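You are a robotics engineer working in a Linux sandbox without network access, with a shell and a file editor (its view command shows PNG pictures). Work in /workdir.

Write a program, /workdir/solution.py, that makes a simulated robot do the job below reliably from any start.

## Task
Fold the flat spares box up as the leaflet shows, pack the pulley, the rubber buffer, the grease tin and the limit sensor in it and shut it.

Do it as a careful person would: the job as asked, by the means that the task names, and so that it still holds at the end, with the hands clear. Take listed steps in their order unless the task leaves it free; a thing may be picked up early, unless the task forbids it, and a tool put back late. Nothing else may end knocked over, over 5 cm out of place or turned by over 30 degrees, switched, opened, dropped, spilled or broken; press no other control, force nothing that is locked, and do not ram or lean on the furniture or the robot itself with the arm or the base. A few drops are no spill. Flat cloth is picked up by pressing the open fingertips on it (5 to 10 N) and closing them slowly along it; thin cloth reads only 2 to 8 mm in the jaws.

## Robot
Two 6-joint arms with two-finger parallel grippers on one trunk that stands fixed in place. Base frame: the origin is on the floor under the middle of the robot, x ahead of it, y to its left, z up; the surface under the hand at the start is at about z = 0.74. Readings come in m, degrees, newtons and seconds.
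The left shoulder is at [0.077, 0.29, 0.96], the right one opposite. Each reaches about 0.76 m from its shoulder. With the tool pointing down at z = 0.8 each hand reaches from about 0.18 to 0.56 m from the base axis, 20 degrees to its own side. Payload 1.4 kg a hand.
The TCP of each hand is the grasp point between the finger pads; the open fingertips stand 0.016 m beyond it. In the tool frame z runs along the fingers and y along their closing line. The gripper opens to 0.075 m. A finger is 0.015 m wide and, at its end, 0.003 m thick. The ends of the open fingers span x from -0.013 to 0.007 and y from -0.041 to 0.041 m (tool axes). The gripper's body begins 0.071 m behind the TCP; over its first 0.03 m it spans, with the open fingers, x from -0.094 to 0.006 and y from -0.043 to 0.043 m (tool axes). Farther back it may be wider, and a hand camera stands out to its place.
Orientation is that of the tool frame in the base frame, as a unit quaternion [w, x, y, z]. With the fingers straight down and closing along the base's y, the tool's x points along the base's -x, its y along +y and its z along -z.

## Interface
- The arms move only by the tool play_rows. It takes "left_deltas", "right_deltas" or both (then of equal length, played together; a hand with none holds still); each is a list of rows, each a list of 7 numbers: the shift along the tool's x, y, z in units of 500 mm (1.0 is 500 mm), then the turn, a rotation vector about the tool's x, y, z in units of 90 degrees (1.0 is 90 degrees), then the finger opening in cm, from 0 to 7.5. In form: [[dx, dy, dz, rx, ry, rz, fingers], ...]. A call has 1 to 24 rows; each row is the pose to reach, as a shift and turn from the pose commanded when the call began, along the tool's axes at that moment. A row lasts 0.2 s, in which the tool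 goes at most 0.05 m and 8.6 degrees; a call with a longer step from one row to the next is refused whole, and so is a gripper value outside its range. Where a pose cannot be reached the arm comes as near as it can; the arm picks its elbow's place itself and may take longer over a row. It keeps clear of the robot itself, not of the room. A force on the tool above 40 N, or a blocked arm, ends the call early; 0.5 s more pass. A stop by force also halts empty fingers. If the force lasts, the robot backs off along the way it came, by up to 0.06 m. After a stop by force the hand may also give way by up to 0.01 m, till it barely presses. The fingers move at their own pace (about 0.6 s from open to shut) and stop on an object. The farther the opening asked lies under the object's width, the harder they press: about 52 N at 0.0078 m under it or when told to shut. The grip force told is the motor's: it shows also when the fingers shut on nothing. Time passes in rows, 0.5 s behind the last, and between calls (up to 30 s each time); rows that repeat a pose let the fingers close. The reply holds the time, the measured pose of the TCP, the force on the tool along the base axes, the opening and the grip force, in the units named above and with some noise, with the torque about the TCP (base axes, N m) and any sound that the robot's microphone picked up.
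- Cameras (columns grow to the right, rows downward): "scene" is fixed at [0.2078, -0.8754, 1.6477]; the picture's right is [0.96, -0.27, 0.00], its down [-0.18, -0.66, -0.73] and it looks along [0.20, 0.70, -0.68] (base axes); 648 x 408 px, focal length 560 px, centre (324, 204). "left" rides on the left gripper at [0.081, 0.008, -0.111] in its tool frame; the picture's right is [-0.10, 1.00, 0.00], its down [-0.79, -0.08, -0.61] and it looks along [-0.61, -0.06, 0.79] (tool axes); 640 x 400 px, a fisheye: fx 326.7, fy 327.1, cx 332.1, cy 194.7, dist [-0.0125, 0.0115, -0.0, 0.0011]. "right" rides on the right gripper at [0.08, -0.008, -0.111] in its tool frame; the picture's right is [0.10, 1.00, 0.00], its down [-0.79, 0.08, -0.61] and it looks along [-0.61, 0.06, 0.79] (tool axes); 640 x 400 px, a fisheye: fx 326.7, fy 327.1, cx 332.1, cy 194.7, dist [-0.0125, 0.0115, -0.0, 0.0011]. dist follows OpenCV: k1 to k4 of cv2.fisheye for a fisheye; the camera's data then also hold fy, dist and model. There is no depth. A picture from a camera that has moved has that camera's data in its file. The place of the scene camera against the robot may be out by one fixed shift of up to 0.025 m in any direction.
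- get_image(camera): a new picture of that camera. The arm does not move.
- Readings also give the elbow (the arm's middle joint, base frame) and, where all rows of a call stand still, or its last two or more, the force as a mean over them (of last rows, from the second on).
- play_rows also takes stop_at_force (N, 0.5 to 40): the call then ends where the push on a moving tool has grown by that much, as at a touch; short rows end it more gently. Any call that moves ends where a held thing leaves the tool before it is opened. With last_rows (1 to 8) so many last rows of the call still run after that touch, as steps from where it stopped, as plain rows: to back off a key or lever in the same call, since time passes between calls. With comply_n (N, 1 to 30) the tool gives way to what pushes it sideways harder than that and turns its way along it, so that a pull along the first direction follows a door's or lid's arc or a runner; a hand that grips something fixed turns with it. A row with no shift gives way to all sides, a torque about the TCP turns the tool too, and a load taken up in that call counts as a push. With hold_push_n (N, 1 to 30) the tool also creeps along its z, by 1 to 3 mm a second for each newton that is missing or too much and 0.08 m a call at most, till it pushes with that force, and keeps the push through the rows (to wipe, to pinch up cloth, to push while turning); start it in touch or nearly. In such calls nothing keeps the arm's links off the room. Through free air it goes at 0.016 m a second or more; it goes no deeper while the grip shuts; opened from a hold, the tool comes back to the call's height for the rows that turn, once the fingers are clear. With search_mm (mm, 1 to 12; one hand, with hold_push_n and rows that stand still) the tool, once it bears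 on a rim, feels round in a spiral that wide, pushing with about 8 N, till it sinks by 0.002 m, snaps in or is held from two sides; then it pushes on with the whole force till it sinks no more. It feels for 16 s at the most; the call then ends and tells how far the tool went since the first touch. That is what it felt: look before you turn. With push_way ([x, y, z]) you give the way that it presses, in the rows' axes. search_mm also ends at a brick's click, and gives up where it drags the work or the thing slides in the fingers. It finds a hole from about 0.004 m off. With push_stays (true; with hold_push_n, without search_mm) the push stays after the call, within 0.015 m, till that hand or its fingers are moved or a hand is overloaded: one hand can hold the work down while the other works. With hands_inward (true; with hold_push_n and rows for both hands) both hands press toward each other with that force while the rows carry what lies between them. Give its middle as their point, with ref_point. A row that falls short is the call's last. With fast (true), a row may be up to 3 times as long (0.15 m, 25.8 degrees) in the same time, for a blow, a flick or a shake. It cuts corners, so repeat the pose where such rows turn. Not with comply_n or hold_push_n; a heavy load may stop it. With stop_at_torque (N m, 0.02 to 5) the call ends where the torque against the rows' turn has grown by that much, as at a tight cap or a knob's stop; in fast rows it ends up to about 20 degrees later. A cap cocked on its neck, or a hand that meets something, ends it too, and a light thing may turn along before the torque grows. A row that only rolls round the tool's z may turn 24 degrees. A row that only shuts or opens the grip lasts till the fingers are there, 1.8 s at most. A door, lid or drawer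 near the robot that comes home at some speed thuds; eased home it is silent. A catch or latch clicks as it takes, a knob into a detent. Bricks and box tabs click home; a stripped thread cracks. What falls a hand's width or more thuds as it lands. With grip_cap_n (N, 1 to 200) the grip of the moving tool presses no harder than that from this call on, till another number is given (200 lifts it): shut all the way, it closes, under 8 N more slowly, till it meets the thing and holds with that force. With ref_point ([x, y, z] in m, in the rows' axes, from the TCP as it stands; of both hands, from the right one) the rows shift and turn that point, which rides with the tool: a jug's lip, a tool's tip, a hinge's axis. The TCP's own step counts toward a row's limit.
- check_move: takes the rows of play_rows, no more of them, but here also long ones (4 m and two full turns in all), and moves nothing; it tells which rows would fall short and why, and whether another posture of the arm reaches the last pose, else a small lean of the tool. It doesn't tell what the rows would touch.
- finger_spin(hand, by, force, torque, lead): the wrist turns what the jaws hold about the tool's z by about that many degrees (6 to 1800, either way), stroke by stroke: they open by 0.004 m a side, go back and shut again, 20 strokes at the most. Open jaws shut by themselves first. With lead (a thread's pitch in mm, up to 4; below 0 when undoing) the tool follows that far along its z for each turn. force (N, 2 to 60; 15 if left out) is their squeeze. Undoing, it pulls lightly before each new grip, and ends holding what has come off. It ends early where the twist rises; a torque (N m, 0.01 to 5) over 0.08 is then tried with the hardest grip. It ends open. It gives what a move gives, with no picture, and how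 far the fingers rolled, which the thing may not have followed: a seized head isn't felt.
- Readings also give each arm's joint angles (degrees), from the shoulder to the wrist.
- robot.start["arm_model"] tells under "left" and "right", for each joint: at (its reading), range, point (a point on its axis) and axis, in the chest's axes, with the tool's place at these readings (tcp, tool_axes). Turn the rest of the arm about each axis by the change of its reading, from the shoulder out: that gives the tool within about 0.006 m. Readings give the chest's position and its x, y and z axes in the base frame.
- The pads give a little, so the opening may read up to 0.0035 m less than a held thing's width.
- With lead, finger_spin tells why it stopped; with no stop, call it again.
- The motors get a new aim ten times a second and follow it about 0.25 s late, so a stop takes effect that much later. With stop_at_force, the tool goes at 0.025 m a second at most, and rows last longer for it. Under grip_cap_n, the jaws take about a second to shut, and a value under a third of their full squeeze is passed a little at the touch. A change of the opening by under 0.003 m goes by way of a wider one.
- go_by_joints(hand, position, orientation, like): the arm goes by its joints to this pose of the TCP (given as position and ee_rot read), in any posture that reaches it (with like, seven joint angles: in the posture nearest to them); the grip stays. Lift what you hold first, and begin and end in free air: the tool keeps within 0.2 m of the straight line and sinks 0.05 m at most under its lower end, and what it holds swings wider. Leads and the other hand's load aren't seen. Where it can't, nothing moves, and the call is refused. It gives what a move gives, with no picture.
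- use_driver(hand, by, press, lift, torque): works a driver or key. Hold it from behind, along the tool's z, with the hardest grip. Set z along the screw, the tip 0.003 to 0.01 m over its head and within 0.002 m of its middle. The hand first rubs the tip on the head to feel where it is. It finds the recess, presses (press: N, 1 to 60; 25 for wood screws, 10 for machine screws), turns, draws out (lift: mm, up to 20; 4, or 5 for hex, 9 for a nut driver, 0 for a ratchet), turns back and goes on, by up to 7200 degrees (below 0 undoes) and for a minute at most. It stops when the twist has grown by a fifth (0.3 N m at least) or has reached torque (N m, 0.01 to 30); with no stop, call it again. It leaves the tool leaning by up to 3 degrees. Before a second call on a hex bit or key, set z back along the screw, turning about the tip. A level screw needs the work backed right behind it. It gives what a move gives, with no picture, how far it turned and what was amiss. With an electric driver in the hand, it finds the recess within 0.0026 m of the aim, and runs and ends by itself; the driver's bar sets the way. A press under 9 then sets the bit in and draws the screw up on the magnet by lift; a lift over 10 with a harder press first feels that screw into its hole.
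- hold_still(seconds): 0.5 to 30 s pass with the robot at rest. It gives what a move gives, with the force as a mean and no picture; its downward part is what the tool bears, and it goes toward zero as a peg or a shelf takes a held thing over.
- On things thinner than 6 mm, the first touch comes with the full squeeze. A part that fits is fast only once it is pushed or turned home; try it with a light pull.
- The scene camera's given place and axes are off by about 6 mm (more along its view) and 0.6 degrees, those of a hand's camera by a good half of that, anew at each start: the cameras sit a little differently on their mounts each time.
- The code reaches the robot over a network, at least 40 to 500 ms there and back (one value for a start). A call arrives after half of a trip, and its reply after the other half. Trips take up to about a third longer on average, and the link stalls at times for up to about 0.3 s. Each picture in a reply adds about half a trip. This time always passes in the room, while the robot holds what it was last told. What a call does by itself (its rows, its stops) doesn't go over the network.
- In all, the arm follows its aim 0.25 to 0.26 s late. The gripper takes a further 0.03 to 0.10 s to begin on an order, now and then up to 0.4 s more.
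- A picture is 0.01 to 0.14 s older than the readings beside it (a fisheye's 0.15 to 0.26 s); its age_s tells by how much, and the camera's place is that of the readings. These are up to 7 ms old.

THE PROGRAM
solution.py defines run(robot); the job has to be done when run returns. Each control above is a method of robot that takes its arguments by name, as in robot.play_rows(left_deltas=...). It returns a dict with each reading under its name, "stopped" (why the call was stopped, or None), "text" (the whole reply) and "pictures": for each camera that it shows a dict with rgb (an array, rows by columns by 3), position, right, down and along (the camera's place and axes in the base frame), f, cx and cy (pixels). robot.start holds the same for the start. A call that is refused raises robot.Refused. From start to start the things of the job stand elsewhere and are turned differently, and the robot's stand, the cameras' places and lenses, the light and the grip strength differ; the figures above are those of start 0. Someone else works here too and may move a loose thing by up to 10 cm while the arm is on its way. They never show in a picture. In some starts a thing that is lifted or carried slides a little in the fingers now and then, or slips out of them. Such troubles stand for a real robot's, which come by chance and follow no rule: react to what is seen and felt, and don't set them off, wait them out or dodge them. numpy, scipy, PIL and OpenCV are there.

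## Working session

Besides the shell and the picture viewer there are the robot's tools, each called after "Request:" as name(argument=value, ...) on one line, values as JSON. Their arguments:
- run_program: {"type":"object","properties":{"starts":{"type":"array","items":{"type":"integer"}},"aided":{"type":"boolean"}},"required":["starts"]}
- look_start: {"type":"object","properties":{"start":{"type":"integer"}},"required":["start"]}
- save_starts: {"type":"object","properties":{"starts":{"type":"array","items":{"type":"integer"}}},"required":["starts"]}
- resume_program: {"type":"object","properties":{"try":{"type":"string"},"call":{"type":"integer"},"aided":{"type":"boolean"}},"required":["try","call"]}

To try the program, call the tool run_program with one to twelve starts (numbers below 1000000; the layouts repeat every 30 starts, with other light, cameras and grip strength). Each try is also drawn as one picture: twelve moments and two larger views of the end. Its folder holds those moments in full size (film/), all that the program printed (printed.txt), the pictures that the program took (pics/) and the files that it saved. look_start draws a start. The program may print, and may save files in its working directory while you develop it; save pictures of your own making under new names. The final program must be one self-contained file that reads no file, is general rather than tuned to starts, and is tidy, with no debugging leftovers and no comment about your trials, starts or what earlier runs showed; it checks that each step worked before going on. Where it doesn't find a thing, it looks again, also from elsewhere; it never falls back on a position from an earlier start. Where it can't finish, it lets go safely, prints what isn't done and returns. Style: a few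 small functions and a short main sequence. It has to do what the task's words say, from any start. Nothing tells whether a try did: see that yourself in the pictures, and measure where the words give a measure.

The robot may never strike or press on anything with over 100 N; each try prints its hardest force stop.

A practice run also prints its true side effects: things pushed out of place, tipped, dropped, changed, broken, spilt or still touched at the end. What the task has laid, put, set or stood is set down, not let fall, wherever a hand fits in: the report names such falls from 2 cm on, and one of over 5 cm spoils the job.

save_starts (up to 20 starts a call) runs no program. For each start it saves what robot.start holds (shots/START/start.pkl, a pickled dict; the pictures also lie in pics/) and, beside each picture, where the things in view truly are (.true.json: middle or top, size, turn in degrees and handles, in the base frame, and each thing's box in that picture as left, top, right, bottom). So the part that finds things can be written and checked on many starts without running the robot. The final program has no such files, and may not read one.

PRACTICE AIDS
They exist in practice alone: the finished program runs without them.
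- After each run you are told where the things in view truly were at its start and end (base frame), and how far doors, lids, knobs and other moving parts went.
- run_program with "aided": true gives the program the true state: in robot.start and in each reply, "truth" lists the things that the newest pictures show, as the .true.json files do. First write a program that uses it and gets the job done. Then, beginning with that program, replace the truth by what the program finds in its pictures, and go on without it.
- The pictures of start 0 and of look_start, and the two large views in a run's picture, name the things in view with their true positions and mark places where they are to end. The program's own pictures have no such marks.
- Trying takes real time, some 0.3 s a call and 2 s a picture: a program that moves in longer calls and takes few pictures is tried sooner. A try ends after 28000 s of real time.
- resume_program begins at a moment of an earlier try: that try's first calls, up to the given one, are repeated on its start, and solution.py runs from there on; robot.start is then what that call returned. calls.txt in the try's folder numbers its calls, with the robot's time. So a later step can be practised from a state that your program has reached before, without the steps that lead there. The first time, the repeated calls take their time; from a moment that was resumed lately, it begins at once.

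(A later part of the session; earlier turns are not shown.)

```bash
cd /workdir; ls; wc -l src/*.py; cat mk.sh show.sh
```

```text
__pycache__
cal.pkl
cal0.npy
coll.py
core.py
cpl.py
dev.py
ed.py
exp.py
fake.py
fit0.py
fit1.py
fit2.py
fit3.py
fit4.py
fit5.py
fit6.py
geo.py
grid.py
items.py
lay.py
lib.py
mk.sh
mont.py
mounts.pkl
off.py
old
pics
runs
seq.py
sh2.sh
shots
show.sh
solution.py
src
start0
stiff.py
t1.py
t2.py
t3.py
t4.py
t5.py
t6.py
t7.py
tips0.py
tips1.py
util.py
v
views.pkl
views2.pkl
  313 src/a_base.py
  243 src/b_see.py
   91 src/c_parts.py
  156 src/d_work.py
   94 src/e_carry.py
  434 src/f_fold.py
  147 src/g_shut.py
   24 src/zcoll.py
  134 src/zdev.py
 1636 total
#!/bin/bash
# mk.sh 'python lines for run'  (no argument: the final program)
cd /workdir
if [ -z "$1" ]; then cat src/[a-g]_*.py > solution.py; else cat src/[a-g]_*.py src/zcoll.py src/zdev.py > solution.py; echo "$1" >> solution.py; fi
python3 -m py_compile solution.py
#!/bin/bash
# show.sh RUN [grep -v pattern]: a short log; looks that went well and changed nothing are left out
for d in /workdir/runs/$(printf %03d $1)_start${3:-*}; do echo "== ${d##*/}"; python3 - "$d" "${2:-xxxx}" <<'P'
import sys,re
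out=[]
for l in open(sys.argv[1]+'/out.txt'):
    l=l.rstrip()
    if re.search(sys.argv[2],l): continue
    m=re.match(r'(\d+) (\w+) ([lr]) (LOST )?([\d.]+) d\[(.*?)\] *(.*?) *(e\[.*?\])? *(slow.*)?$',l)
    if m:
        d=max(abs(int(x)) for x in m[6].split()); odd=m[4] or float(m[5])<.85 or d>6
        ang=[a for a in m[7].split()]
        if m[2] in('hold_down','lift_edge','drag_blank') and not odd and len(ang)<2: continue
        out.append(f"{m[1]} {m[2]}"+(f" {m[4] or ''}{m[5]} d[{m[6]}] {m[8] or ''}" if odd else '')+' '+' '.join(ang)); continue
    m=re.match(r'\d+ +pry .* excess (.*)',l)
    if m: out[-1]+=' x'+m[1]; continue
    if ' gauge ' in l: continue
    l=re.sub(r'hand out of reach, approached as far as the arm can: row \d+ \(row','reach',l)
    l=re.sub(r'the force on the tool passed its limit at (\d+) N.*',r'\1N',l); l=re.sub(r' +',' ',l).replace('the arm would meet','')
    out.append(l[:150]+('\n' if 'SAVE' in l else ''))
print('; '.join(out).replace('\n; ','\n'))
P
tail -3 $d/printed.txt | cut -c1-200; done
```

```bash
cd /workdir; cat src/a_base.py
```

```text
"""Folds the flat spares box as its leaflet shows, packs the four parts in it and shuts it.

The hand cameras follow the outline of a hinged model of the box. The same fit calibrates the arms, whose
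readings are some degrees off. Lengths are in metres, forces in newtons and the card's angles in degrees.
"""
import re
from collections import namedtuple

import cv2
import numpy as np
from numpy.linalg import inv, norm
from scipy.spatial.transform import Rotation


class Mishap(Exception):
    """Something went otherwise than planned."""


# ---------------------------------------------------------------- geometry

def pose(place=(0, 0, 0), axes=np.eye(3)):
    T = np.eye(4)
    T[:3, :3], T[:3, 3] = axes, place
    return T


def shift(x=0., y=0., z=0.):
    return pose((x, y, z))


def rotation(vector):
    return cv2.Rodrigues(np.array(vector, float))[0]


def rotvec(axes):
    return Rotation.from_matrix(axes).as_rotvec()


def rx(degrees):
    return pose(axes=rotation([np.radians(degrees), 0, 0]))


def ry(degrees):
    return pose(axes=rotation([0, np.radians(degrees), 0]))


def rz(degrees):
    return pose(axes=rotation([0, 0, np.radians(degrees)]))


def cos(degrees):
    return np.cos(np.radians(degrees))


def sin(degrees):
    return np.sin(np.radians(degrees))


def bearing(vector):
    return np.degrees(np.arctan2(vector[1], vector[0]))


def twist(six):
    return pose(six[:3], rotation(six[3:]))


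def apply(T, points):
    return np.asarray(points, float) @ T[:3, :3].T + T[:3, 3]


def between(A, B, share):
    turn = rotvec(A[:3, :3].T @ B[:3, :3])
    return pose(A[:3, 3] + share * (B[:3, 3] - A[:3, 3]), A[:3, :3] @ rotation(share * turn))


def steps(A, B, length, degrees):
    """How many steps of at most this length and turn lead from one pose to another."""
    turn = np.degrees(norm(rotvec(A[:3, :3].T @ B[:3, :3])))
    return max(1, int(np.ceil(max(norm(A[:3, 3] - B[:3, 3]) / length, turn / degrees))))


TABLE = .74
UP = np.array([0, 0, 1.])
DOWN = np.diag([-1., 1, -1, 1])     # fingers down, closing along y, camera toward the robot
TIP = shift(z=.016)


# ---------------------------------------------------------------- the arms

JOINTS = [0, 1, 3, 4, 5, 6]                             # those of the seven readings that move
STIFFNESS = np.array([250, 300, 300, 40, 12, 10.])      # of the joints' control, N m / rad
FLEX = np.array([0, .0006, .0005, .011, .014, 0])       # that the motors don't read, rad / N m
FRICTION = np.radians([.06, .2, .1, .38, .6, .65])      # by how much each joint trails its command
CAMERAS = {'left': twist([.0805, .0079, -.1119, -.4966, -.5482, 1.6015]),
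           'right': twist([.0804, -.0079, -.1114, -.5338, -.4839, 1.4151])}

# An arm's errors: joint offsets, place of its foot, seat of its camera, flex, and what is left near the last posture.
OFFSET, FOOT, SEAT, SAG, LOCAL = (slice(i, i + 6) for i in range(0, 30, 6))
ARM_DOUBT = np.r_[[.04] * 6, [.006] * 3, [.01] * 3, .002, .002, .004, [.003] * 3,
                  1e-4, .001, .001, .008, .012, .012, [.003] * 6]

# Where the fingertips are to be, their opening, the force they are to exert, and the least number of rows to take.
Way = namedtuple('Way', 'tip grip force rows', defaults=(0., np.zeros(3), 1))


class Arm:
    """The kinematics of one arm, and what it was last told."""

    def __init__(self, name, start, errors):
        model, chest = start['arm_model'][name], np.array([0, 0, start['chest position'][2]])
        self.name, self.side, self.errors = name, 1 if name == 'left' else -1, errors
        self.zero, self.limits = np.radians(model['at'])[JOINTS], np.radians(model['range'])[JOINTS]
        self.points, self.axes = np.array(model['point'])[JOINTS] + chest, np.array(model['axis'])[JOINTS]
        self.axes /= norm(self.axes, axis=1)[:, None]
        self.tool = pose(model['tcp'] + chest, Rotation.from_matrix(np.transpose(model['tool_axes'])).as_matrix())
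        self.limits[2, 0] = np.radians(16)      # the elbow stays short of straight
        self.errors[SAG] = FLEX
        self.read(start)
        self.commanded, self.in_step, self.slack = self.reading, True, np.zeros(6)
        self.way = Way(self.tip(), self.width)

    def read(self, reply):
        w, x, y, z = reply[self.name + '_ee_rot']
        self.reading = pose(reply[self.name + '_position'], Rotation.from_quat([x, y, z, w]).as_matrix())
        self.q = self.solve(self.reading, np.radians(reply[self.name + '_joint angles'])[JOINTS])[0]
        self.width = reply[self.name + '_grip_width']

    def chain(self, q):
        """The tool's pose, and each joint's axis with a point on it."""
        T, points, axes = np.eye(4), np.zeros((6, 3)), np.zeros((6, 3))
        for i, (point, axis) in enumerate(zip(self.points, self.axes)):
            points[i], axes[i] = apply(T, point), T[:3, :3] @ axis
            turn = rotation(axis * (q[i] - self.zero[i]))
            T = T @ pose(point - turn @ point, turn)
        return T @ self.tool, axes, points

    def solve(self, goal, q):
        """The joint angles for a pose of the tool, and by how much they miss it."""
        for _ in range(60):
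            T, axes, points = self.chain(q)
            miss = np.r_[goal[:3, 3] - T[:3, 3], .2 * rotvec(goal[:3, :3] @ T[:3, :3].T)]
            if norm(miss) < 2e-5:
                break
            J = np.c_[np.cross(axes, T[:3, 3] - points), .2 * axes]
            step = np.linalg.solve(J @ J.T + (2e-5 + .1 * norm(miss)) * np.eye(6), J @ miss)
            q, before = np.clip(q + step * min(1, .4 / abs(step).max()), *self.limits.T), q
            if norm(q - before) < 1e-4:
                break
        return q, norm(miss)

    def posture(self, tip, q):
        return self.solve(inv(self.foot()) @ tip @ inv(TIP), q)

    def reaches(self, tip):
        return self.posture(tip, self.zero)[1] < .001

    def weight(self, q):
        """The torques of gravity at the joints."""
        T, axes, p = self.chain(q)
        centres = np.array([p[0], (p[1] + p[2]) / 2, (p[2] + p[3]) / 2, (p[3] + p[4]) / 2, p[5], apply(T, [-.04, 0, -.09])])
        masses = np.array([0, 1.47, .98, .47, .4, .7])
        levers = np.cumsum((masses[:, None] * centres)[::-1], 0)[::-1] - np.cumsum(masses[::-1])[::-1, None] * p
        return (axes * np.cross(levers, -9.81 * UP)).sum(1)

    def foot(self):
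        return pose(self.points[0]) @ twist(self.errors[FOOT]) @ pose(-self.points[0])

    def unread(self, weight):
        return self.errors[OFFSET] + self.errors[LOCAL] + self.errors[SAG] * weight

    def hand(self, q, weight):
        """Where the unloaded tool truly is at these readings."""
        return self.foot() @ self.chain(q + self.unread(weight))[0]

    def tip(self):
        return self.hand(self.q, self.weight(self.q)) @ TIP

    def lag(self):
        """How far the fingertips trail their way point, with the flex under the force that they exert."""
        T, axes, points = self.chain(self.q)
        levers = np.cross(axes, (T @ TIP)[:3, 3] - points)
        return (self.way.tip - self.tip())[:3, 3] + (FLEX * (levers @ self.way.force)) @ levers

    def command(self, tip, force, before):
        """The pose to command so that the fingertips get to their place and push with this force."""
        q = self.posture(tip, before)[0]
        self.slack = np.clip(self.slack + 4 * (q - before), -FRICTION, FRICTION)
        T, axes, points = self.chain(q)
        torque = np.cross(axes, (T @ TIP)[:3, 3] - points) @ force
        aim = q + self.slack + torque * (1 / STIFFNESS + FLEX) - self.unread(self.weight(q))
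        return self.chain(np.clip(aim, *(self.limits + [.02, -.02]).T))[0], q

    def rows(self, ways, speed):
        """The way points as one pose to command and one finger opening for each row."""
        rows, before = [], self.commanded
        q = self.posture(self.way.tip, self.q)[0]
        for way in ways:
            last, self.way = self.way, way
            count = max(way.rows, steps(last.tip, way.tip, speed * .2, 8))
            for s in np.arange(1, count + 1) / count:
                T, q = self.command(between(last.tip, way.tip, s), (1 - s) * last.force + s * way.force, q)
                parts = steps(before, T, .048, 8.4)
                rows += [(between(before, T, (k + 1) / parts), (1 - s) * last.grip + s * way.grip) for k in range(parts)]
                before = T
        return rows

    def delta(self, T, grip):
        step = inv(self.commanded) @ T
        return np.r_[step[:3, 3] / .5, rotvec(step[:3, :3]) / (np.pi / 2), np.clip(grip * 100, 0, 7.5)].tolist()


# ---------------------------------------------------------------- the box

CARD = .0026

# In the blank's frame: y points to the front wall, x to the side far from the robot. Heading is the way from the
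# crease to the free edge. The outline is that of the far half, or of the far one of a pair.
Panel = namedtuple('Panel', 'parent crease heading length outline')
PANELS = {
    'base': Panel(None, (0, 0), 0, 0, [(.0715, .0765), (.0715, -.0765)]),
    'front wall': Panel('base', (0, .0765), 90, .0471, [(.0728, .1236), (.0728, .0765)]),
    'wall top': Panel('front wall', (0, .1236), 90, .0527, [(.068, .1305), (.068, .1236)]),
    'inner wall': Panel('wall top', (0, .1305), 90, .0458, [(.021, .1763), (.022, .1792), (.055, .1792), (.056, .1763),
                                                           (.067, .1763), (.067, .1305)]),
    'back wall': Panel('base', (0, -.0765), -90, .0471, [(.0728, -.0765), (.0728, -.1236)]),
    'lid': Panel('back wall', (0, -.1236), -90, .143, [(.0675, -.1236), (.0675, -.2666)]),
    'flap': Panel('lid', (0, -.2666), -90, .0385, [(.0624, -.2666), (.0514, -.3051)]),
    'far side': Panel('base', (.0715, 0), 0, .0472, [(.0715, .0732), (.1187, .0732), (.1187, -.0732), (.0715, -.0732)]),
    'far front ear': Panel('far side', (.0955, .0732), 90, .0606, [(.0745, .0732), (.0745, .1338), (.1063, .1338),
                                                                  (.1169, .115), (.1169, .0732)]),
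    'far back ear': Panel('far side', (.0955, -.0732), -90, .0545, [(.074, -.0732), (.074, -.1277), (.1065, -.1277),
                                                                   (.1168, -.108), (.1168, -.0732)]),
    'far wing': Panel('lid', (.067, -.1953), 0, .0392, [(.067, -.128), (.0753, -.1302), (.0875, -.1416), (.099, -.1574),
                                                       (.1062, -.1735), (.1062, -.245), (.067, -.26)]),
}


def complete(panels):
    """Adds the near halves and the near ones of each pair."""
    for name, panel in list(panels.items()):
        mirror = [(-x, y) for x, y in panel.outline]
        if name.startswith('far'):
            panels[name.replace('far', 'near')] = Panel(panel.parent.replace('far', 'near'), (-panel.crease[0], panel.crease[1]),
                                                        180 - panel.heading, panel.length, mirror)
        else:
            panels[name] = panel._replace(outline=panel.outline + mirror[::-1])


def sample_outlines():
    """Points some 4 mm apart round each panel: the panel's number, the point and the direction of its edge."""
    samples = []
    for number, panel in enumerate(PANELS.values()):
        corners = np.c_[panel.outline, np.zeros(len(panel.outline))]
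        for a, b in zip(corners, np.roll(corners, -1, 0)):
            count = round(norm(b - a) / .004)
            samples += [(number, a + (b - a) * (k + .5) / count, (b - a) / norm(b - a)) for k in range(count) if count > 1]
    return map(np.array, zip(*samples))


complete(PANELS)
OWNERS, POINTS, TANGENTS = sample_outlines()
FACES = np.stack([POINTS, POINTS + CARD * UP])
# For each crease, a frame with x along it, y along the unfolded panel and z the way that it folds.
CREASES = {name: shift(*panel.crease, CARD / 2) @ rz(panel.heading - 90) for name, panel in PANELS.items()}
# The state of the box. The inner wall's angle is the roll over both creases of the wall top.
STATE = ['x', 'y', 'heading'] + [name for name in PANELS if name not in ('base', 'wall top')]


def split_roll(roll):
    """The angles of those two creases: the one that is bent first gives more readily, till it lies on the ears."""
    top = min(.75 * roll, 92)
    return top, roll - top


class Box:
    """Where the box lies and how far each crease is folded."""

    def __init__(self, state):
        self.state = state

    def __getitem__(self, name):
        return self.state[STATE.index(name)]

    def __setitem__(self, name, value):
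        self.state[STATE.index(name)] = value

    def update(self, angles):
        for name, angle in dict(angles).items():
            self[name] = angle

    @property
    def pose(self):
        return shift(self['x'], self['y'], TABLE) @ rz(self['heading'])

    def lies_at(self, place, within):
        off = inv(place) @ self.pose
        return norm(off[:2, 3]) < within and abs(bearing(off[:, 0])) < 400 * within

    def motions(self, changed=()):
        """For each panel, the motion from the blank's frame to where it is, or would be with some angles changed."""
        motions, angles = {'base': self.pose}, {**dict(zip(STATE, self.state)), **dict(changed)}
        angles['wall top'], angles['inner wall'] = split_roll(angles['inner wall'])
        for name, panel in list(PANELS.items())[1:]:
            motions[name] = motions[panel.parent] @ CREASES[name] @ rx(angles[name]) @ inv(CREASES[name])
        return motions

    def crease(self, name, changed=()):
        return self.motions(changed)[PANELS[name].parent] @ CREASES[name]

    def place(self, points, owners=OWNERS):
        """Where these points of the blank are now."""
        motions = np.array(list(self.motions().values()))[owners]
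        return np.einsum('nij,...nj->...ni', motions[:, :3, :3], points) + motions[:, :3, 3]
```

```bash
cd /workdir; cat src/g_shut.py
```

```text
# ---------------------------------------------------------------- shutting the lid

def lid_frame(back, lid):
    """The lid in the frame of the back wall's crease."""
    return rx(back) @ shift(y=.0471) @ rx(lid)


def lift_lid(bot):
    """Lifts the lid by its flap and lowers it again, so that it stays a little off the table."""
    box, arm = bot.box, bot.right

    def way(back, lid, opening=0., pull=0, rows=1):
        frame = box.crease('back wall')
        flap = frame @ lid_frame(back, lid) @ shift(y=.143) @ rx(max(box['flap'], 50) - 90)
        return Way(flap @ shift(z=.02) @ rz(180) @ DOWN, opening, (frame @ rx(back))[:3, 1] * pull, rows)

    bot.go(arm, backed(way(box['back wall'], box['lid'], .05), .06))
    bot.look(arm, {'flap': box['flap']})
    start = box['back wall'], box['lid']
    bot.move({arm: [backed(way(*start, .024), .03), way(*start, .024)]}, speed=.1)
    bot.move({arm: [way(*start)]}, settle=3, grip_cap_n=20)
    bot.move({arm: [way(*angles, pull=1) for angles in np.linspace(start, (48, 10), 6)[1:]] + [way(34, 8), way(20, 4)]},
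             speed=.1)
    free = way(16, 3, .05, rows=3)
    bot.hover(arm, [free, backed(free, .05)], grip_cap_n=200)
    bot.look(arm, {'back wall': 12})


def on_lid(box, slope, reach, opening=.02, force=(0, 0, 0), rows=1, lean=42, back=89):
    """The right hand's outer finger on the sloping lid, `reach` from its crease."""
    finger = apply(lid_frame(back, 180 - slope - back), (0, reach, -CARD / 2))
    tip = box.crease('back wall') @ pose(finger) @ rx(-lean) @ shift(y=-opening / 2) @ rz(180) @ DOWN
    return Way(tip, opening, box.pose[:3, :3] @ force, rows)


def on_flap(box, slope, angle, reach=.024, out=0., push=0., rows=1):
    """The left hand's closed fingers on the outside of the flap."""
    crease = box.crease('back wall')
    flap = crease @ lid_frame(89, 91 - slope) @ shift(y=.143) @ rx(angle)
    place = apply(flap, (0, reach, -CARD / 2 - .0035 * abs(sin(angle - slope - 38)) - out))
    return Way(pose(place, crease[:3, :3]) @ rx(38) @ rz(180) @ DOWN, 0, flap[:3, 2] * push, rows)


def swing_lid(bot):
    """Takes the back wall and the lid over with a finger under the lid's end, then holds the lid near its crease."""
    box, arm = bot.box, bot.right
    frame, start = box.crease('back wall'), (box['back wall'], box['lid'])

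    def way(back, lid, away=0., bite=.032, push=.8):
        panel = lid_frame(back, lid)
        finger = apply(panel, (0, .143, -CARD / 2)) + (0, away, 0) - bite * rx(max(back + lid, 50))[:3, 1]
        return Way(frame @ pose(finger) @ rx(-40) @ shift(y=-.0375) @ rz(180) @ DOWN, .075, (frame @ panel)[:3, 2] * push)

    bot.hover(arm, [way(*start, .04, -.03, 0), way(*start, .016, .03, 0)])
    arc = [(start[0] + 8, start[1] + 2), (45, 5), (60, 7), (77, 9), (88, 16), (90, 26), (90, 38), (90, 48)]
    arc = [(back, max(lid, start[1])) for back, lid in arc if back > start[0]]
    bot.move({arm: [way(*angles) for angles in arc]}, speed=.1)
    bot.move({arm: [on_lid(box, 35, .108, .04, lean=45, back=90), on_lid(box, 30, .105, lean=45, back=90),
                    on_lid(box, 30, .055)]}, speed=.08)


def tuck_flap(bot):
    """The left hand bends the flap in behind the front wall while the right one presses the lid down."""
    box, left, right = bot.box, bot.left, bot.right

    def lid(slope, push, press, rows, back=89):
        return on_lid(box, slope, .055, force=(0, push, -press), rows=rows, back=back)

    wall = left.way.tip
    bot.hover(left, [Way(wall, rows=2), Way(shift(0, .01, .004) @ wall), Way(shift(0, .045, .02) @ wall)])
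    bot.move({right: [lid(19, 0, 2, 3)]}, speed=.06)
    bot.look(left, {'back wall': 89, 'lid': 70})
    bot.hover(left, [on_flap(box, 19, 57, out=.025)])
    bot.move({left: [on_flap(box, 19, angle, push=push) for angle, push in ((57, 0), (75, 1.4), (95, 3), (112, 4.2))],
              right: [lid(19, 0, 2, 4), lid(19, 3, 4, 4)]}, speed=.04, settle=2)
    bot.move({left: [on_flap(box, 9, 109, .017, push=5, rows=6)], right: [lid(9, 4, 9, 6)]}, speed=.04, settle=2)
    flap = left.way.tip
    bot.move({left: [Way(shift(0, .012, .004) @ flap, rows=2), Way(shift(0, .06, .04) @ flap)], right: [lid(8, 1, 4, 3)]}, speed=.06)
    bot.move({right: [lid(0, 3, 9, 4, 90)]}, speed=.06, settle=2)
    bot.hover(right, [raised(right.way, .07)], speed=.05)
    bot.look(left, {'back wall': 88, 'lid': 93, 'flap': 85})


def shut(bot):
    box = bot.box

    def opening():
        return 180 - box['back wall'] - box['lid']

    if opening() > 6:
        centre_box(bot)
        bot.park(bot.right)
        hold_down(bot, bot.left, (0, .072, .0497), -46, 9)
        insist('the lid could not be lifted', lambda: opening() < 173, lambda: lift_lid(bot))
        swing_lid(bot)
        tuck_flap(bot)
    if opening() > 6:
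        raise Mishap('the lid does not stay shut')


# ---------------------------------------------------------------- the job

def let_go(bot):
    """Eases off, opens and takes both hands up and aside."""
    bot.move({arm: [Way(arm.way.tip, arm.way.grip, rows=3)] for arm in bot.arms})
    free = {arm: Way(shift(z=.004) @ arm.way.tip, np.clip(arm.width + .008, .04, .075), rows=3) for arm in bot.arms}
    bot.move({arm: [way, raised(way, .06)] for arm, way in free.items()}, grip_cap_n=200)
    for arm in bot.arms:
        bot.park(arm)


STEPS = [survey, fold_sides, fold_ears, fold_front, fold_lid_flaps, square_back_ears, pack, shut]


def start_over(bot):
    """Lets go and looks how things stand."""
    let_go(bot)
    if bot.free is not None:
        views = look_around(bot, VIEWPOINTS[:3])
        if not bot.tracker.recover(views):
            raise Mishap('the box was lost from sight')
        bot.station = bot.box.pose
        note_parts(bot, views, loose_parts(bot))


def carry_out(bot, step):
    """Each step goes by the state that it finds, so after a mishap it is begun anew. Gives the last mishap, if all tries fail."""
    for attempt in range(6):
        try:
            if attempt:
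                start_over(bot)
            return step(bot)
        except (Mishap, bot.robot.Refused) as mishap:
            trouble = mishap
    return trouble


def run(robot):
    bot = Worker(robot)
    for number, step in enumerate(STEPS):
        trouble = carry_out(bot, step)
        if trouble:
            print(f'Stopped: {trouble}. Not done:', ', '.join(left.__name__.replace('_', ' ') for left in STEPS[number:]))
            break
    carry_out(bot, let_go)
```

```bash
cd /workdir; cat src/b_see.py src/c_parts.py
```

```text
# ---------------------------------------------------------------- seeing

TABLE_COLOUR = np.array([.82, 1, .905])
# The outline of an open finger in the tool's frame: (y, z) along its outer edge and (x, z) along its inner one.
FINGER_OUTER = np.array([(3.4, 14), (4.1, 10), (4.9, 4), (6.5, -2), (7, -8), (9.1, -14), (12.5, -22), (15.8, -30),
                         (19.1, -38)]) / 1000
FINGER_INNER = np.array([(-4.1, 14), (-5.5, 10), (-10.6, 4), (-17.9, -2), (-25.1, -10), (-29.4, -18), (-33.1, -26),
                         (-38, -34)]) / 1000


def pixels(image, uv):
    """The image's values at these places; zero outside it."""
    places = np.float32(uv).reshape(len(uv), -1, 2)
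    return cv2.remap(image, places, None, cv2.INTER_LINEAR).reshape(uv.shape[:-1] + image.shape[2:])


def across(tangents):
    return tangents[:, ::-1] * [1, -1] / (norm(tangents, axis=1)[:, None] + 1e-9)


class View:
    """A hand camera's picture, with the posture that it was taken in."""

    def __init__(self, arm, picture):
        self.arm, self.lens, self.q, self.width, self.weight = arm, picture, arm.q, arm.width, arm.weight(arm.q)
        self.rgb = cv2.GaussianBlur(np.float32(picture['rgb']), (0, 0), .8)
        table = self.rgb[self.rgb[..., 0] < .9 * self.rgb[..., 1] - 3]
        if len(table) > 3000:
            self.rgb *= TABLE_COLOUR / np.median(table / table[:, 1:2], 0)
        red, green, blue = cv2.split(self.rgb)
        self.hue = (red - green) / (red + green + 20)
        is_card = (self.hue > .04) & (self.hue < .2) & (blue > .5 * green)
        self.card = np.float32(is_card) - (self.hue < -.045)        # 1 on card, -1 on the table, else 0

    def camera(self):
        return self.arm.hand(self.q, self.weight) @ CAMERAS[self.arm.name] @ twist(self.arm.errors[SEAT])

    def project(self, points, camera=None):
        x, y, z = np.moveaxis(apply(inv(self.camera() if camera is None else camera), points), -1, 0)
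        radius = np.hypot(x, y) + 1e-9
        angle = np.minimum(np.arctan2(radius, z), 1.8)
        scale = angle * np.polyval([*self.lens['dist'][::-1], 1], angle ** 2) / radius
        return np.stack([self.lens['cx'] + self.lens['f'] * scale * x, self.lens['cy'] + self.lens['fy'] * scale * y], -1)

    def silhouette(self, outlines):
        mask = np.zeros(self.card.shape, np.uint8)
        for face in np.int32(outlines * 8):
            for polygon in np.split(face, np.flatnonzero(np.diff(OWNERS)) + 1):
                cv2.fillPoly(mask, [polygon], 1, shift=3)
        return mask

    def overlap(self, points):
        """The pixels of card, less those of table, that a box with these outline points would cover."""
        return self.card[self.silhouette(self.project(points)) > 0].sum()

    def contour(self, box):
        """The model's outer contour: points of the blank, their panels, their pixels and the normals there."""
        outlines = self.project(box.place(FACES))
        mask = self.silhouette(outlines)
        tangents = self.project(box.place(POINTS + .004 * TANGENTS)) - outlines[0]
        index = np.tile(np.flatnonzero(norm(tangents, axis=1) > 1.5), 2)
        normals = across(tangents[index]) * np.repeat([1, -1], len(index) // 2)[:, None]
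        face = (outlines[:, index] * normals).sum(2).argmax(0)
        uv = outlines[face, index]
        if not len(uv):
            return uv, uv, uv, uv
        outer = ~pixels(mask, uv[:, None] + normals[:, None] * np.c_[[2.5, 5, 9]]).any(1)
        outer &= (uv > 4).all(1) & (uv < np.array(mask.shape[::-1]) - 5).all(1)
        return FACES[face, index][outer], OWNERS[index][outer], uv[outer], normals[outer]


def find_edges(image, sides, uv, normals, reach):
    """How far along each normal the image falls off, with `sides` positive before and negative after; NaN if nowhere."""
    offsets = np.arange(-reach - 3, reach + 3.1, .5)
    lines = uv[:, None] + normals[:, None] * offsets[:, None]
    values, signs = pixels(image, lines), pixels(sides, lines)
    fall = values[:, 4:-8] - values[:, 8:-4]
    score = fall * (signs[:, :-12] > .5) * (signs[:, 12:] < -.5) * np.exp(-.5 * (offsets[6:-6] / reach) ** 2)
    best = score.argmax(1)
    near = np.take_along_axis(fall, np.clip(best[:, None] + np.arange(-3, 4), 0, fall.shape[1] - 1), 1)
    near = np.maximum(near - .5 * near.max(1, keepdims=True), 1e-9)
    return np.where(score.max(1) > .03, offsets[6:-6][best] + near @ np.arange(-1.5, 2, .5) / near.sum(1), np.nan)


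class Tracker:
    """A Kalman filter over the errors of both arms and the state of the box."""
    ARMS = {'left': slice(0, 30), 'right': slice(30, 60)}
    BOX = slice(60, None)

    def __init__(self):
        self.state = np.zeros(60 + len(STATE))
        self.spread = np.diag(np.r_[ARM_DOUBT, ARM_DOUBT, np.ones(len(STATE))] ** 2)
        self.box, self.postures = Box(self.state[self.BOX]), dict.fromkeys(self.ARMS, 0)
        self.fast = set()       # the panels that can no longer move

    def doubt_box(self, place, angles):
        """Drops what is known of the box but its present estimate."""
        angles = [.05 if name in self.fast else angle for name, angle in zip(STATE[3:], angles)]
        self.spread[self.BOX] = self.spread[:, self.BOX] = 0
        self.spread[self.BOX, self.BOX] = np.diag(np.r_[place, place, 400 * place, angles] ** 2)

    def doubt_posture(self, view):
        """The local part of an arm's errors fades as its joints turn."""
        name = view.arm.name
        local, kept = np.arange(60)[self.ARMS[name]][LOCAL], np.exp(-.1 - norm(view.q - self.postures[name]))
        self.postures[name] = view.q
        self.state[local] *= kept
        self.spread[local] *= kept
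        self.spread[:, local] *= kept
        self.spread[local, local] += (1 - kept ** 2) * ARM_DOUBT[LOCAL] ** 2

    def update(self, predict, normals, offsets, prior, noise):
        """One robust Gauss-Newton step toward the edges found. Gives the state's covariance after it."""
        found = np.isfinite(offsets)
        now, doubts = predict(), np.sqrt(np.diag(self.spread))
        slopes = np.zeros((found.sum(), len(self.state)))
        for i, step in enumerate(doubts * .01):
            self.state[i] += step
            slopes[:, i] = ((predict() - now) * normals).sum(1)[found] / step
            self.state[i] -= step
        offsets = misfit = offsets[found]
        misfit, offsets = misfit * .3, offsets + slopes @ (self.state - prior)
        for _ in range(4):
            weighted = slopes.T / (noise ** 2 + (2 * misfit) ** 2)
            spread = np.linalg.solve(np.eye(len(prior)) + self.spread @ weighted @ slopes, self.spread)
            self.state[:] = prior + spread @ weighted @ offsets
            misfit = offsets - slopes @ (self.state - prior)
        return (spread + spread.T) / 2

    def seat_camera(self, view):
        """Finds how the camera sits on the hand from the outline of the open fingers."""
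        half, points, tangents, outward = view.width / 2, [], [], []
        for side in (1, -1):
            outer = [(.006, side * (half + y), z) for y, z in FINGER_OUTER]
            inner = [(x, side * half, z) for x, z in FINGER_INNER]
            points += outer + inner
            tangents += [*np.gradient(outer, axis=0), *np.gradient(inner, axis=0)]
            outward += [(0, side * .001, 0)] * len(outer) + [(-.001, 0, 0)] * len(inner)

        def predict(aside=0):
            return view.project(np.add(points, aside), CAMERAS[view.arm.name] @ twist(view.arm.errors[SEAT]))

        normals = across(predict(np.array(tangents) * .1) - predict())
        normals *= np.sign(((predict(outward) - predict()) * normals).sum(1))[:, None]
        dark, prior = -np.log(view.rgb.max(2) + 8), self.state.copy()
        sides = np.sign(dark - cv2.blur(dark, (11, 11)))
        for reach in (14, 8, 4, 2):
            offsets = find_edges(dark / 4, sides, predict(), normals, reach)
            spread = self.update(predict, normals, offsets, prior, max(1, reach / 3))
        self.spread = spread

    def follow(self, view, reaches=(20, 10, 5, 3)):
        """Fits the model to the edges between card and table. Gives the share of its contour that then agrees."""
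        prior, spread = self.state.copy(), self.spread
        for reach in reaches:
            points, owners, uv, normals = view.contour(self.box)
            if len(uv) < 10:
                return 0
            offsets = find_edges(view.hue, view.card, uv, normals, reach)
            spread = self.update(lambda: view.project(self.box.place(points, owners)), normals, offsets, prior,
                                 max(1.2, reach / 3))
        self.spread = spread
        return self.agreement(view)

    def agreement(self, view):
        _, _, uv, normals = view.contour(self.box)
        if not len(uv):
            return 0
        inside, outside = (pixels(view.card, uv + normals * step) for step in (-2.5, 2.5))
        right, wrong = ((inside > .5) & (outside < -.5)).sum(), ((inside < -.5) | (outside > .5)).sum()
        return right / (right + wrong + 2)

    def scan(self, views, name, values, pull=0.):
        """Sets one figure of the box to the value at which it best covers the card; `pull` favours the present one."""
        present, scores = self.box[name], []
        for value in values:
            self.box[name] = value
            points = self.box.place(FACES)
            scores.append(sum(view.overlap(points) for view in views) - pull * abs(value - present))
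        self.box[name] = values[np.argmax(scores)]
        return max(scores)

    def search(self, views, scale=1.):
        """Shifts and turns the box to where it best covers the card."""
        for step in scale * np.array([.04, .015, .015, .005]):
            for name, unit in (('y', 1), ('x', 1), ('heading', 300)):
                score = self.scan(views, name, self.box[name] + step * unit * np.arange(-3, 4))
        return score

    def calibrate(self, views):
        """Finds the flat blank and fits the arms' errors to all views of it. Tells whether they agree."""
        tries, before = [], (self.state.copy(), self.spread.copy())
        for heading in range(-180, 180, 60):
            self.box.state[:3] = .35 - .06 * sin(heading), .06 * cos(heading), heading
            tries.append((self.search(views[:4]), *self.box.state[:3]))
        self.box.state[:3] = max(tries)[1:]
        self.doubt_box(.03, np.full(len(STATE) - 3, .3))
        for view in sorted(views, key=lambda view: -view.overlap(self.box.place(FACES))):
            self.doubt_posture(view)
            self.follow(view, (40, 20, 10, 5, 3))
        if np.median([self.agreement(view) for view in views]) > .8:
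            return True
        self.state[:], self.spread = before
        return False

    def recover(self, views):
        """Finds the box again after it may have been moved or bent. Tells whether the views then agree."""
        start, tries = self.box.state.copy(), []
        for turn in (0, -30, 30):
            self.box.state[:] = start
            self.box['heading'] += turn
            tries.append((self.search(views), *self.box.state[:3]))
        self.box.state[:3] = max(tries)[1:]
        for _ in range(2):
            for name in [name for name in STATE[3:] if name not in self.fast]:
                self.scan(views, name, np.arange(0, 121 if name == 'inner wall' else 96, 5.), 6)
            self.search(views, .2)
        self.doubt_box(.01, [8 if self.box[name] > 3 else 3 for name in STATE[3:]])
        for view in views:
            self.doubt_posture(view)
            self.follow(view, (12, 6, 3))
        return np.median([self.agreement(view) for view in views]) > .75

    def track(self, view, moved):
        """Follows the box into a new view, searching more widely as long as it doesn't agree."""
        if len(view.contour(self.box)[0]) < 20:
            return True
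        self.doubt_posture(view)
        self.doubt_box(.004, [10 if name in moved else 3 if self.box[name] > 5 else .7 for name in STATE[3:]])
        state, spread = self.state.copy(), self.spread
        for scale in (0, .3, 1):
            if scale:
                self.search([view], scale)
            self.follow(view, (16, 8))
            for name in moved:
                self.scan([view], name, self.box[name] + np.arange(-90, 40, 3)[::-1].clip(-self.box[name]), 12)
            self.state[:60], self.spread = state[:60], spread
            if self.follow(view, (8, 4, 3)) > .75:
                return True
            self.state[:], self.spread = state, spread
        return False


# ---------------------------------------------------------------- the parts and the table

# Length and width of its coloured part, the heights at which that may begin and at which it ends, and its colour
# test on the logarithms of red and blue against green and on the brightness against the table's.
Part = namedtuple('Part', 'length width feet top test')
PARTS = {
    'grease tin': Part(.041, .04, [.012], .018, lambda red, blue, light: (blue < -.5) & (red < .5)),
    'limit sensor': Part(.045, .023, [0], .017, lambda red, blue, light: (red > .5) & (blue > -.25)),
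    'rubber buffer': Part(.035, .033, [0], .014, lambda red, blue, light: (light < .55) & (abs(red) < .25)),
    'pulley': Part(.038, .035, [0, .015], .018, lambda red, blue, light: (light > .55) & (abs(red) < .12) & (blue > -.07)),
}
Sighting = namedtuple('Sighting', 'score place heading')

CELL = .002
GRID = np.stack(np.meshgrid(np.arange(.06, .8, CELL), np.arange(-.56, .56, CELL), [TABLE], indexing='ij'), -1)[:, :, 0]


def distances(place):
    return norm(GRID[..., :2] - place[:2], axis=2)


def blobs(mask):
    """The patches of a mask, without its pinholes and thin lines."""
    mask = cv2.morphologyEx(np.uint8(mask), cv2.MORPH_CLOSE, np.ones((3, 3), np.uint8))
    cv2.fillPoly(mask, cv2.findContours(mask, cv2.RETR_EXTERNAL, cv2.CHAIN_APPROX_SIMPLE)[0], 1)
    mask = cv2.morphologyEx(mask, cv2.MORPH_OPEN, cv2.getStructuringElement(cv2.MORPH_ELLIPSE, (9, 9)))
    count, labels = cv2.connectedComponents(mask)
    return (labels == label for label in range(1, count))


def footprint(cells, smear):
    """Width, length and heading of the thing that covers these cells when its height smears it along a vector."""
    cells, way = cells - cells.mean(0), smear / (norm(smear) + 1e-9)
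    cells = cells - np.outer(cells @ way, way) * min(.9, .9 * norm(smear) / (4 * (cells @ way).std()))
    spans, directions = np.linalg.eigh(np.cov(cells.T))
    return *(4 * np.sqrt(spans)), bearing(directions[:, 1])


def sightings(view, name):
    return [seen for foot in PARTS[name].feet for seen in patches(view, name, foot)]


def patches(view, name, foot):
    """The patches in a view that look like this part, scored by size, surroundings and nearness."""
    part, found, eye = PARTS[name], [], view.camera()[:3, 3]
    uv = view.project(GRID + (foot + part.top) / 2 * UP)
    red, green, blue = cv2.split(pixels(view.rgb, uv) + 4)
    ground = np.float32(abs(pixels(view.card, uv)) > .5)
    light = green * cv2.blur(ground, (61, 61)) / (cv2.blur(green * ground, (61, 61)) + 1e-3)
    for blob in blobs(part.test(np.log(red / green), np.log(blue / green), light) & (green > 4.5)):
        place = GRID[blob].mean(0)
        smear = (place - eye)[:2] / (eye[2] - TABLE) * (part.top - foot)
        width, length, heading = footprint(GRID[blob][:, :2], smear)
        misfit = max(abs(np.log([width / part.width, length / part.length])))
        if misfit > .25 or norm(place - eye) > .52:
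            continue
        around = ground[abs(distances(place) - (part.length + norm(smear)) / 2 - .0095) < .0035].mean()
        hub = cv2.blur(light, (5, 5))[distances(place[:2] + smear / 2) < .009].min() / np.percentile(light[blob], 75)
        if around > .5 and (name != 'pulley' or hub > .61):     # guide rollers have a dark hub
            found.append(Sighting(around - 2 * misfit - norm(place - eye), place, heading))
    return found


def free_table(views, box, parts):
    """The cells of the table that hold nothing but the blank and its parts."""
    seen = np.array([pixels(view.card, view.project(GRID)) for view in views])
    square = np.ones((9, 9), np.uint8)
    green = cv2.morphologyEx(np.uint8((seen < -.5).any(0)), cv2.MORPH_OPEN, square)
    table = cv2.fillConvexPoly(np.zeros_like(green), cv2.convexHull(cv2.findNonZero(green)), 1)
    ours = covered(box, box.pose, .012) | np.any([distances(part.place) < .045 for part in parts.values()], 0)
    return table & cv2.morphologyEx(green | ours, cv2.MORPH_CLOSE, square)


def covered(box, place, margin):
    """The cells within a margin of the box if it lay at this place."""
    points = apply(place @ inv(box.pose), box.place(POINTS))
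    cells = np.int32((points - GRID[0, 0])[:, 1::-1] / CELL + .5)
    outside = cv2.fillConvexPoly(np.ones(GRID.shape[:2], np.uint8), cv2.convexHull(cells), 0)
    return cv2.distanceTransform(outside, cv2.DIST_L2, 5) * CELL <= margin


def nearest_room(free, wish, near, far, right, left):
    """The place nearest to the one wished for that has this much free table on its four sides."""
    near, far, right, left = (int(length / CELL) for length in (near, far, right, left))
    room = cv2.erode(np.uint8(free), np.ones((near + far + 1, right + left + 1), np.uint8), anchor=(right, near),
                     borderValue=0)
    if not room.any():
        raise Mishap('there is no room on the table')
    return GRID[room > 0][distances(wish)[room > 0].argmin()]
```

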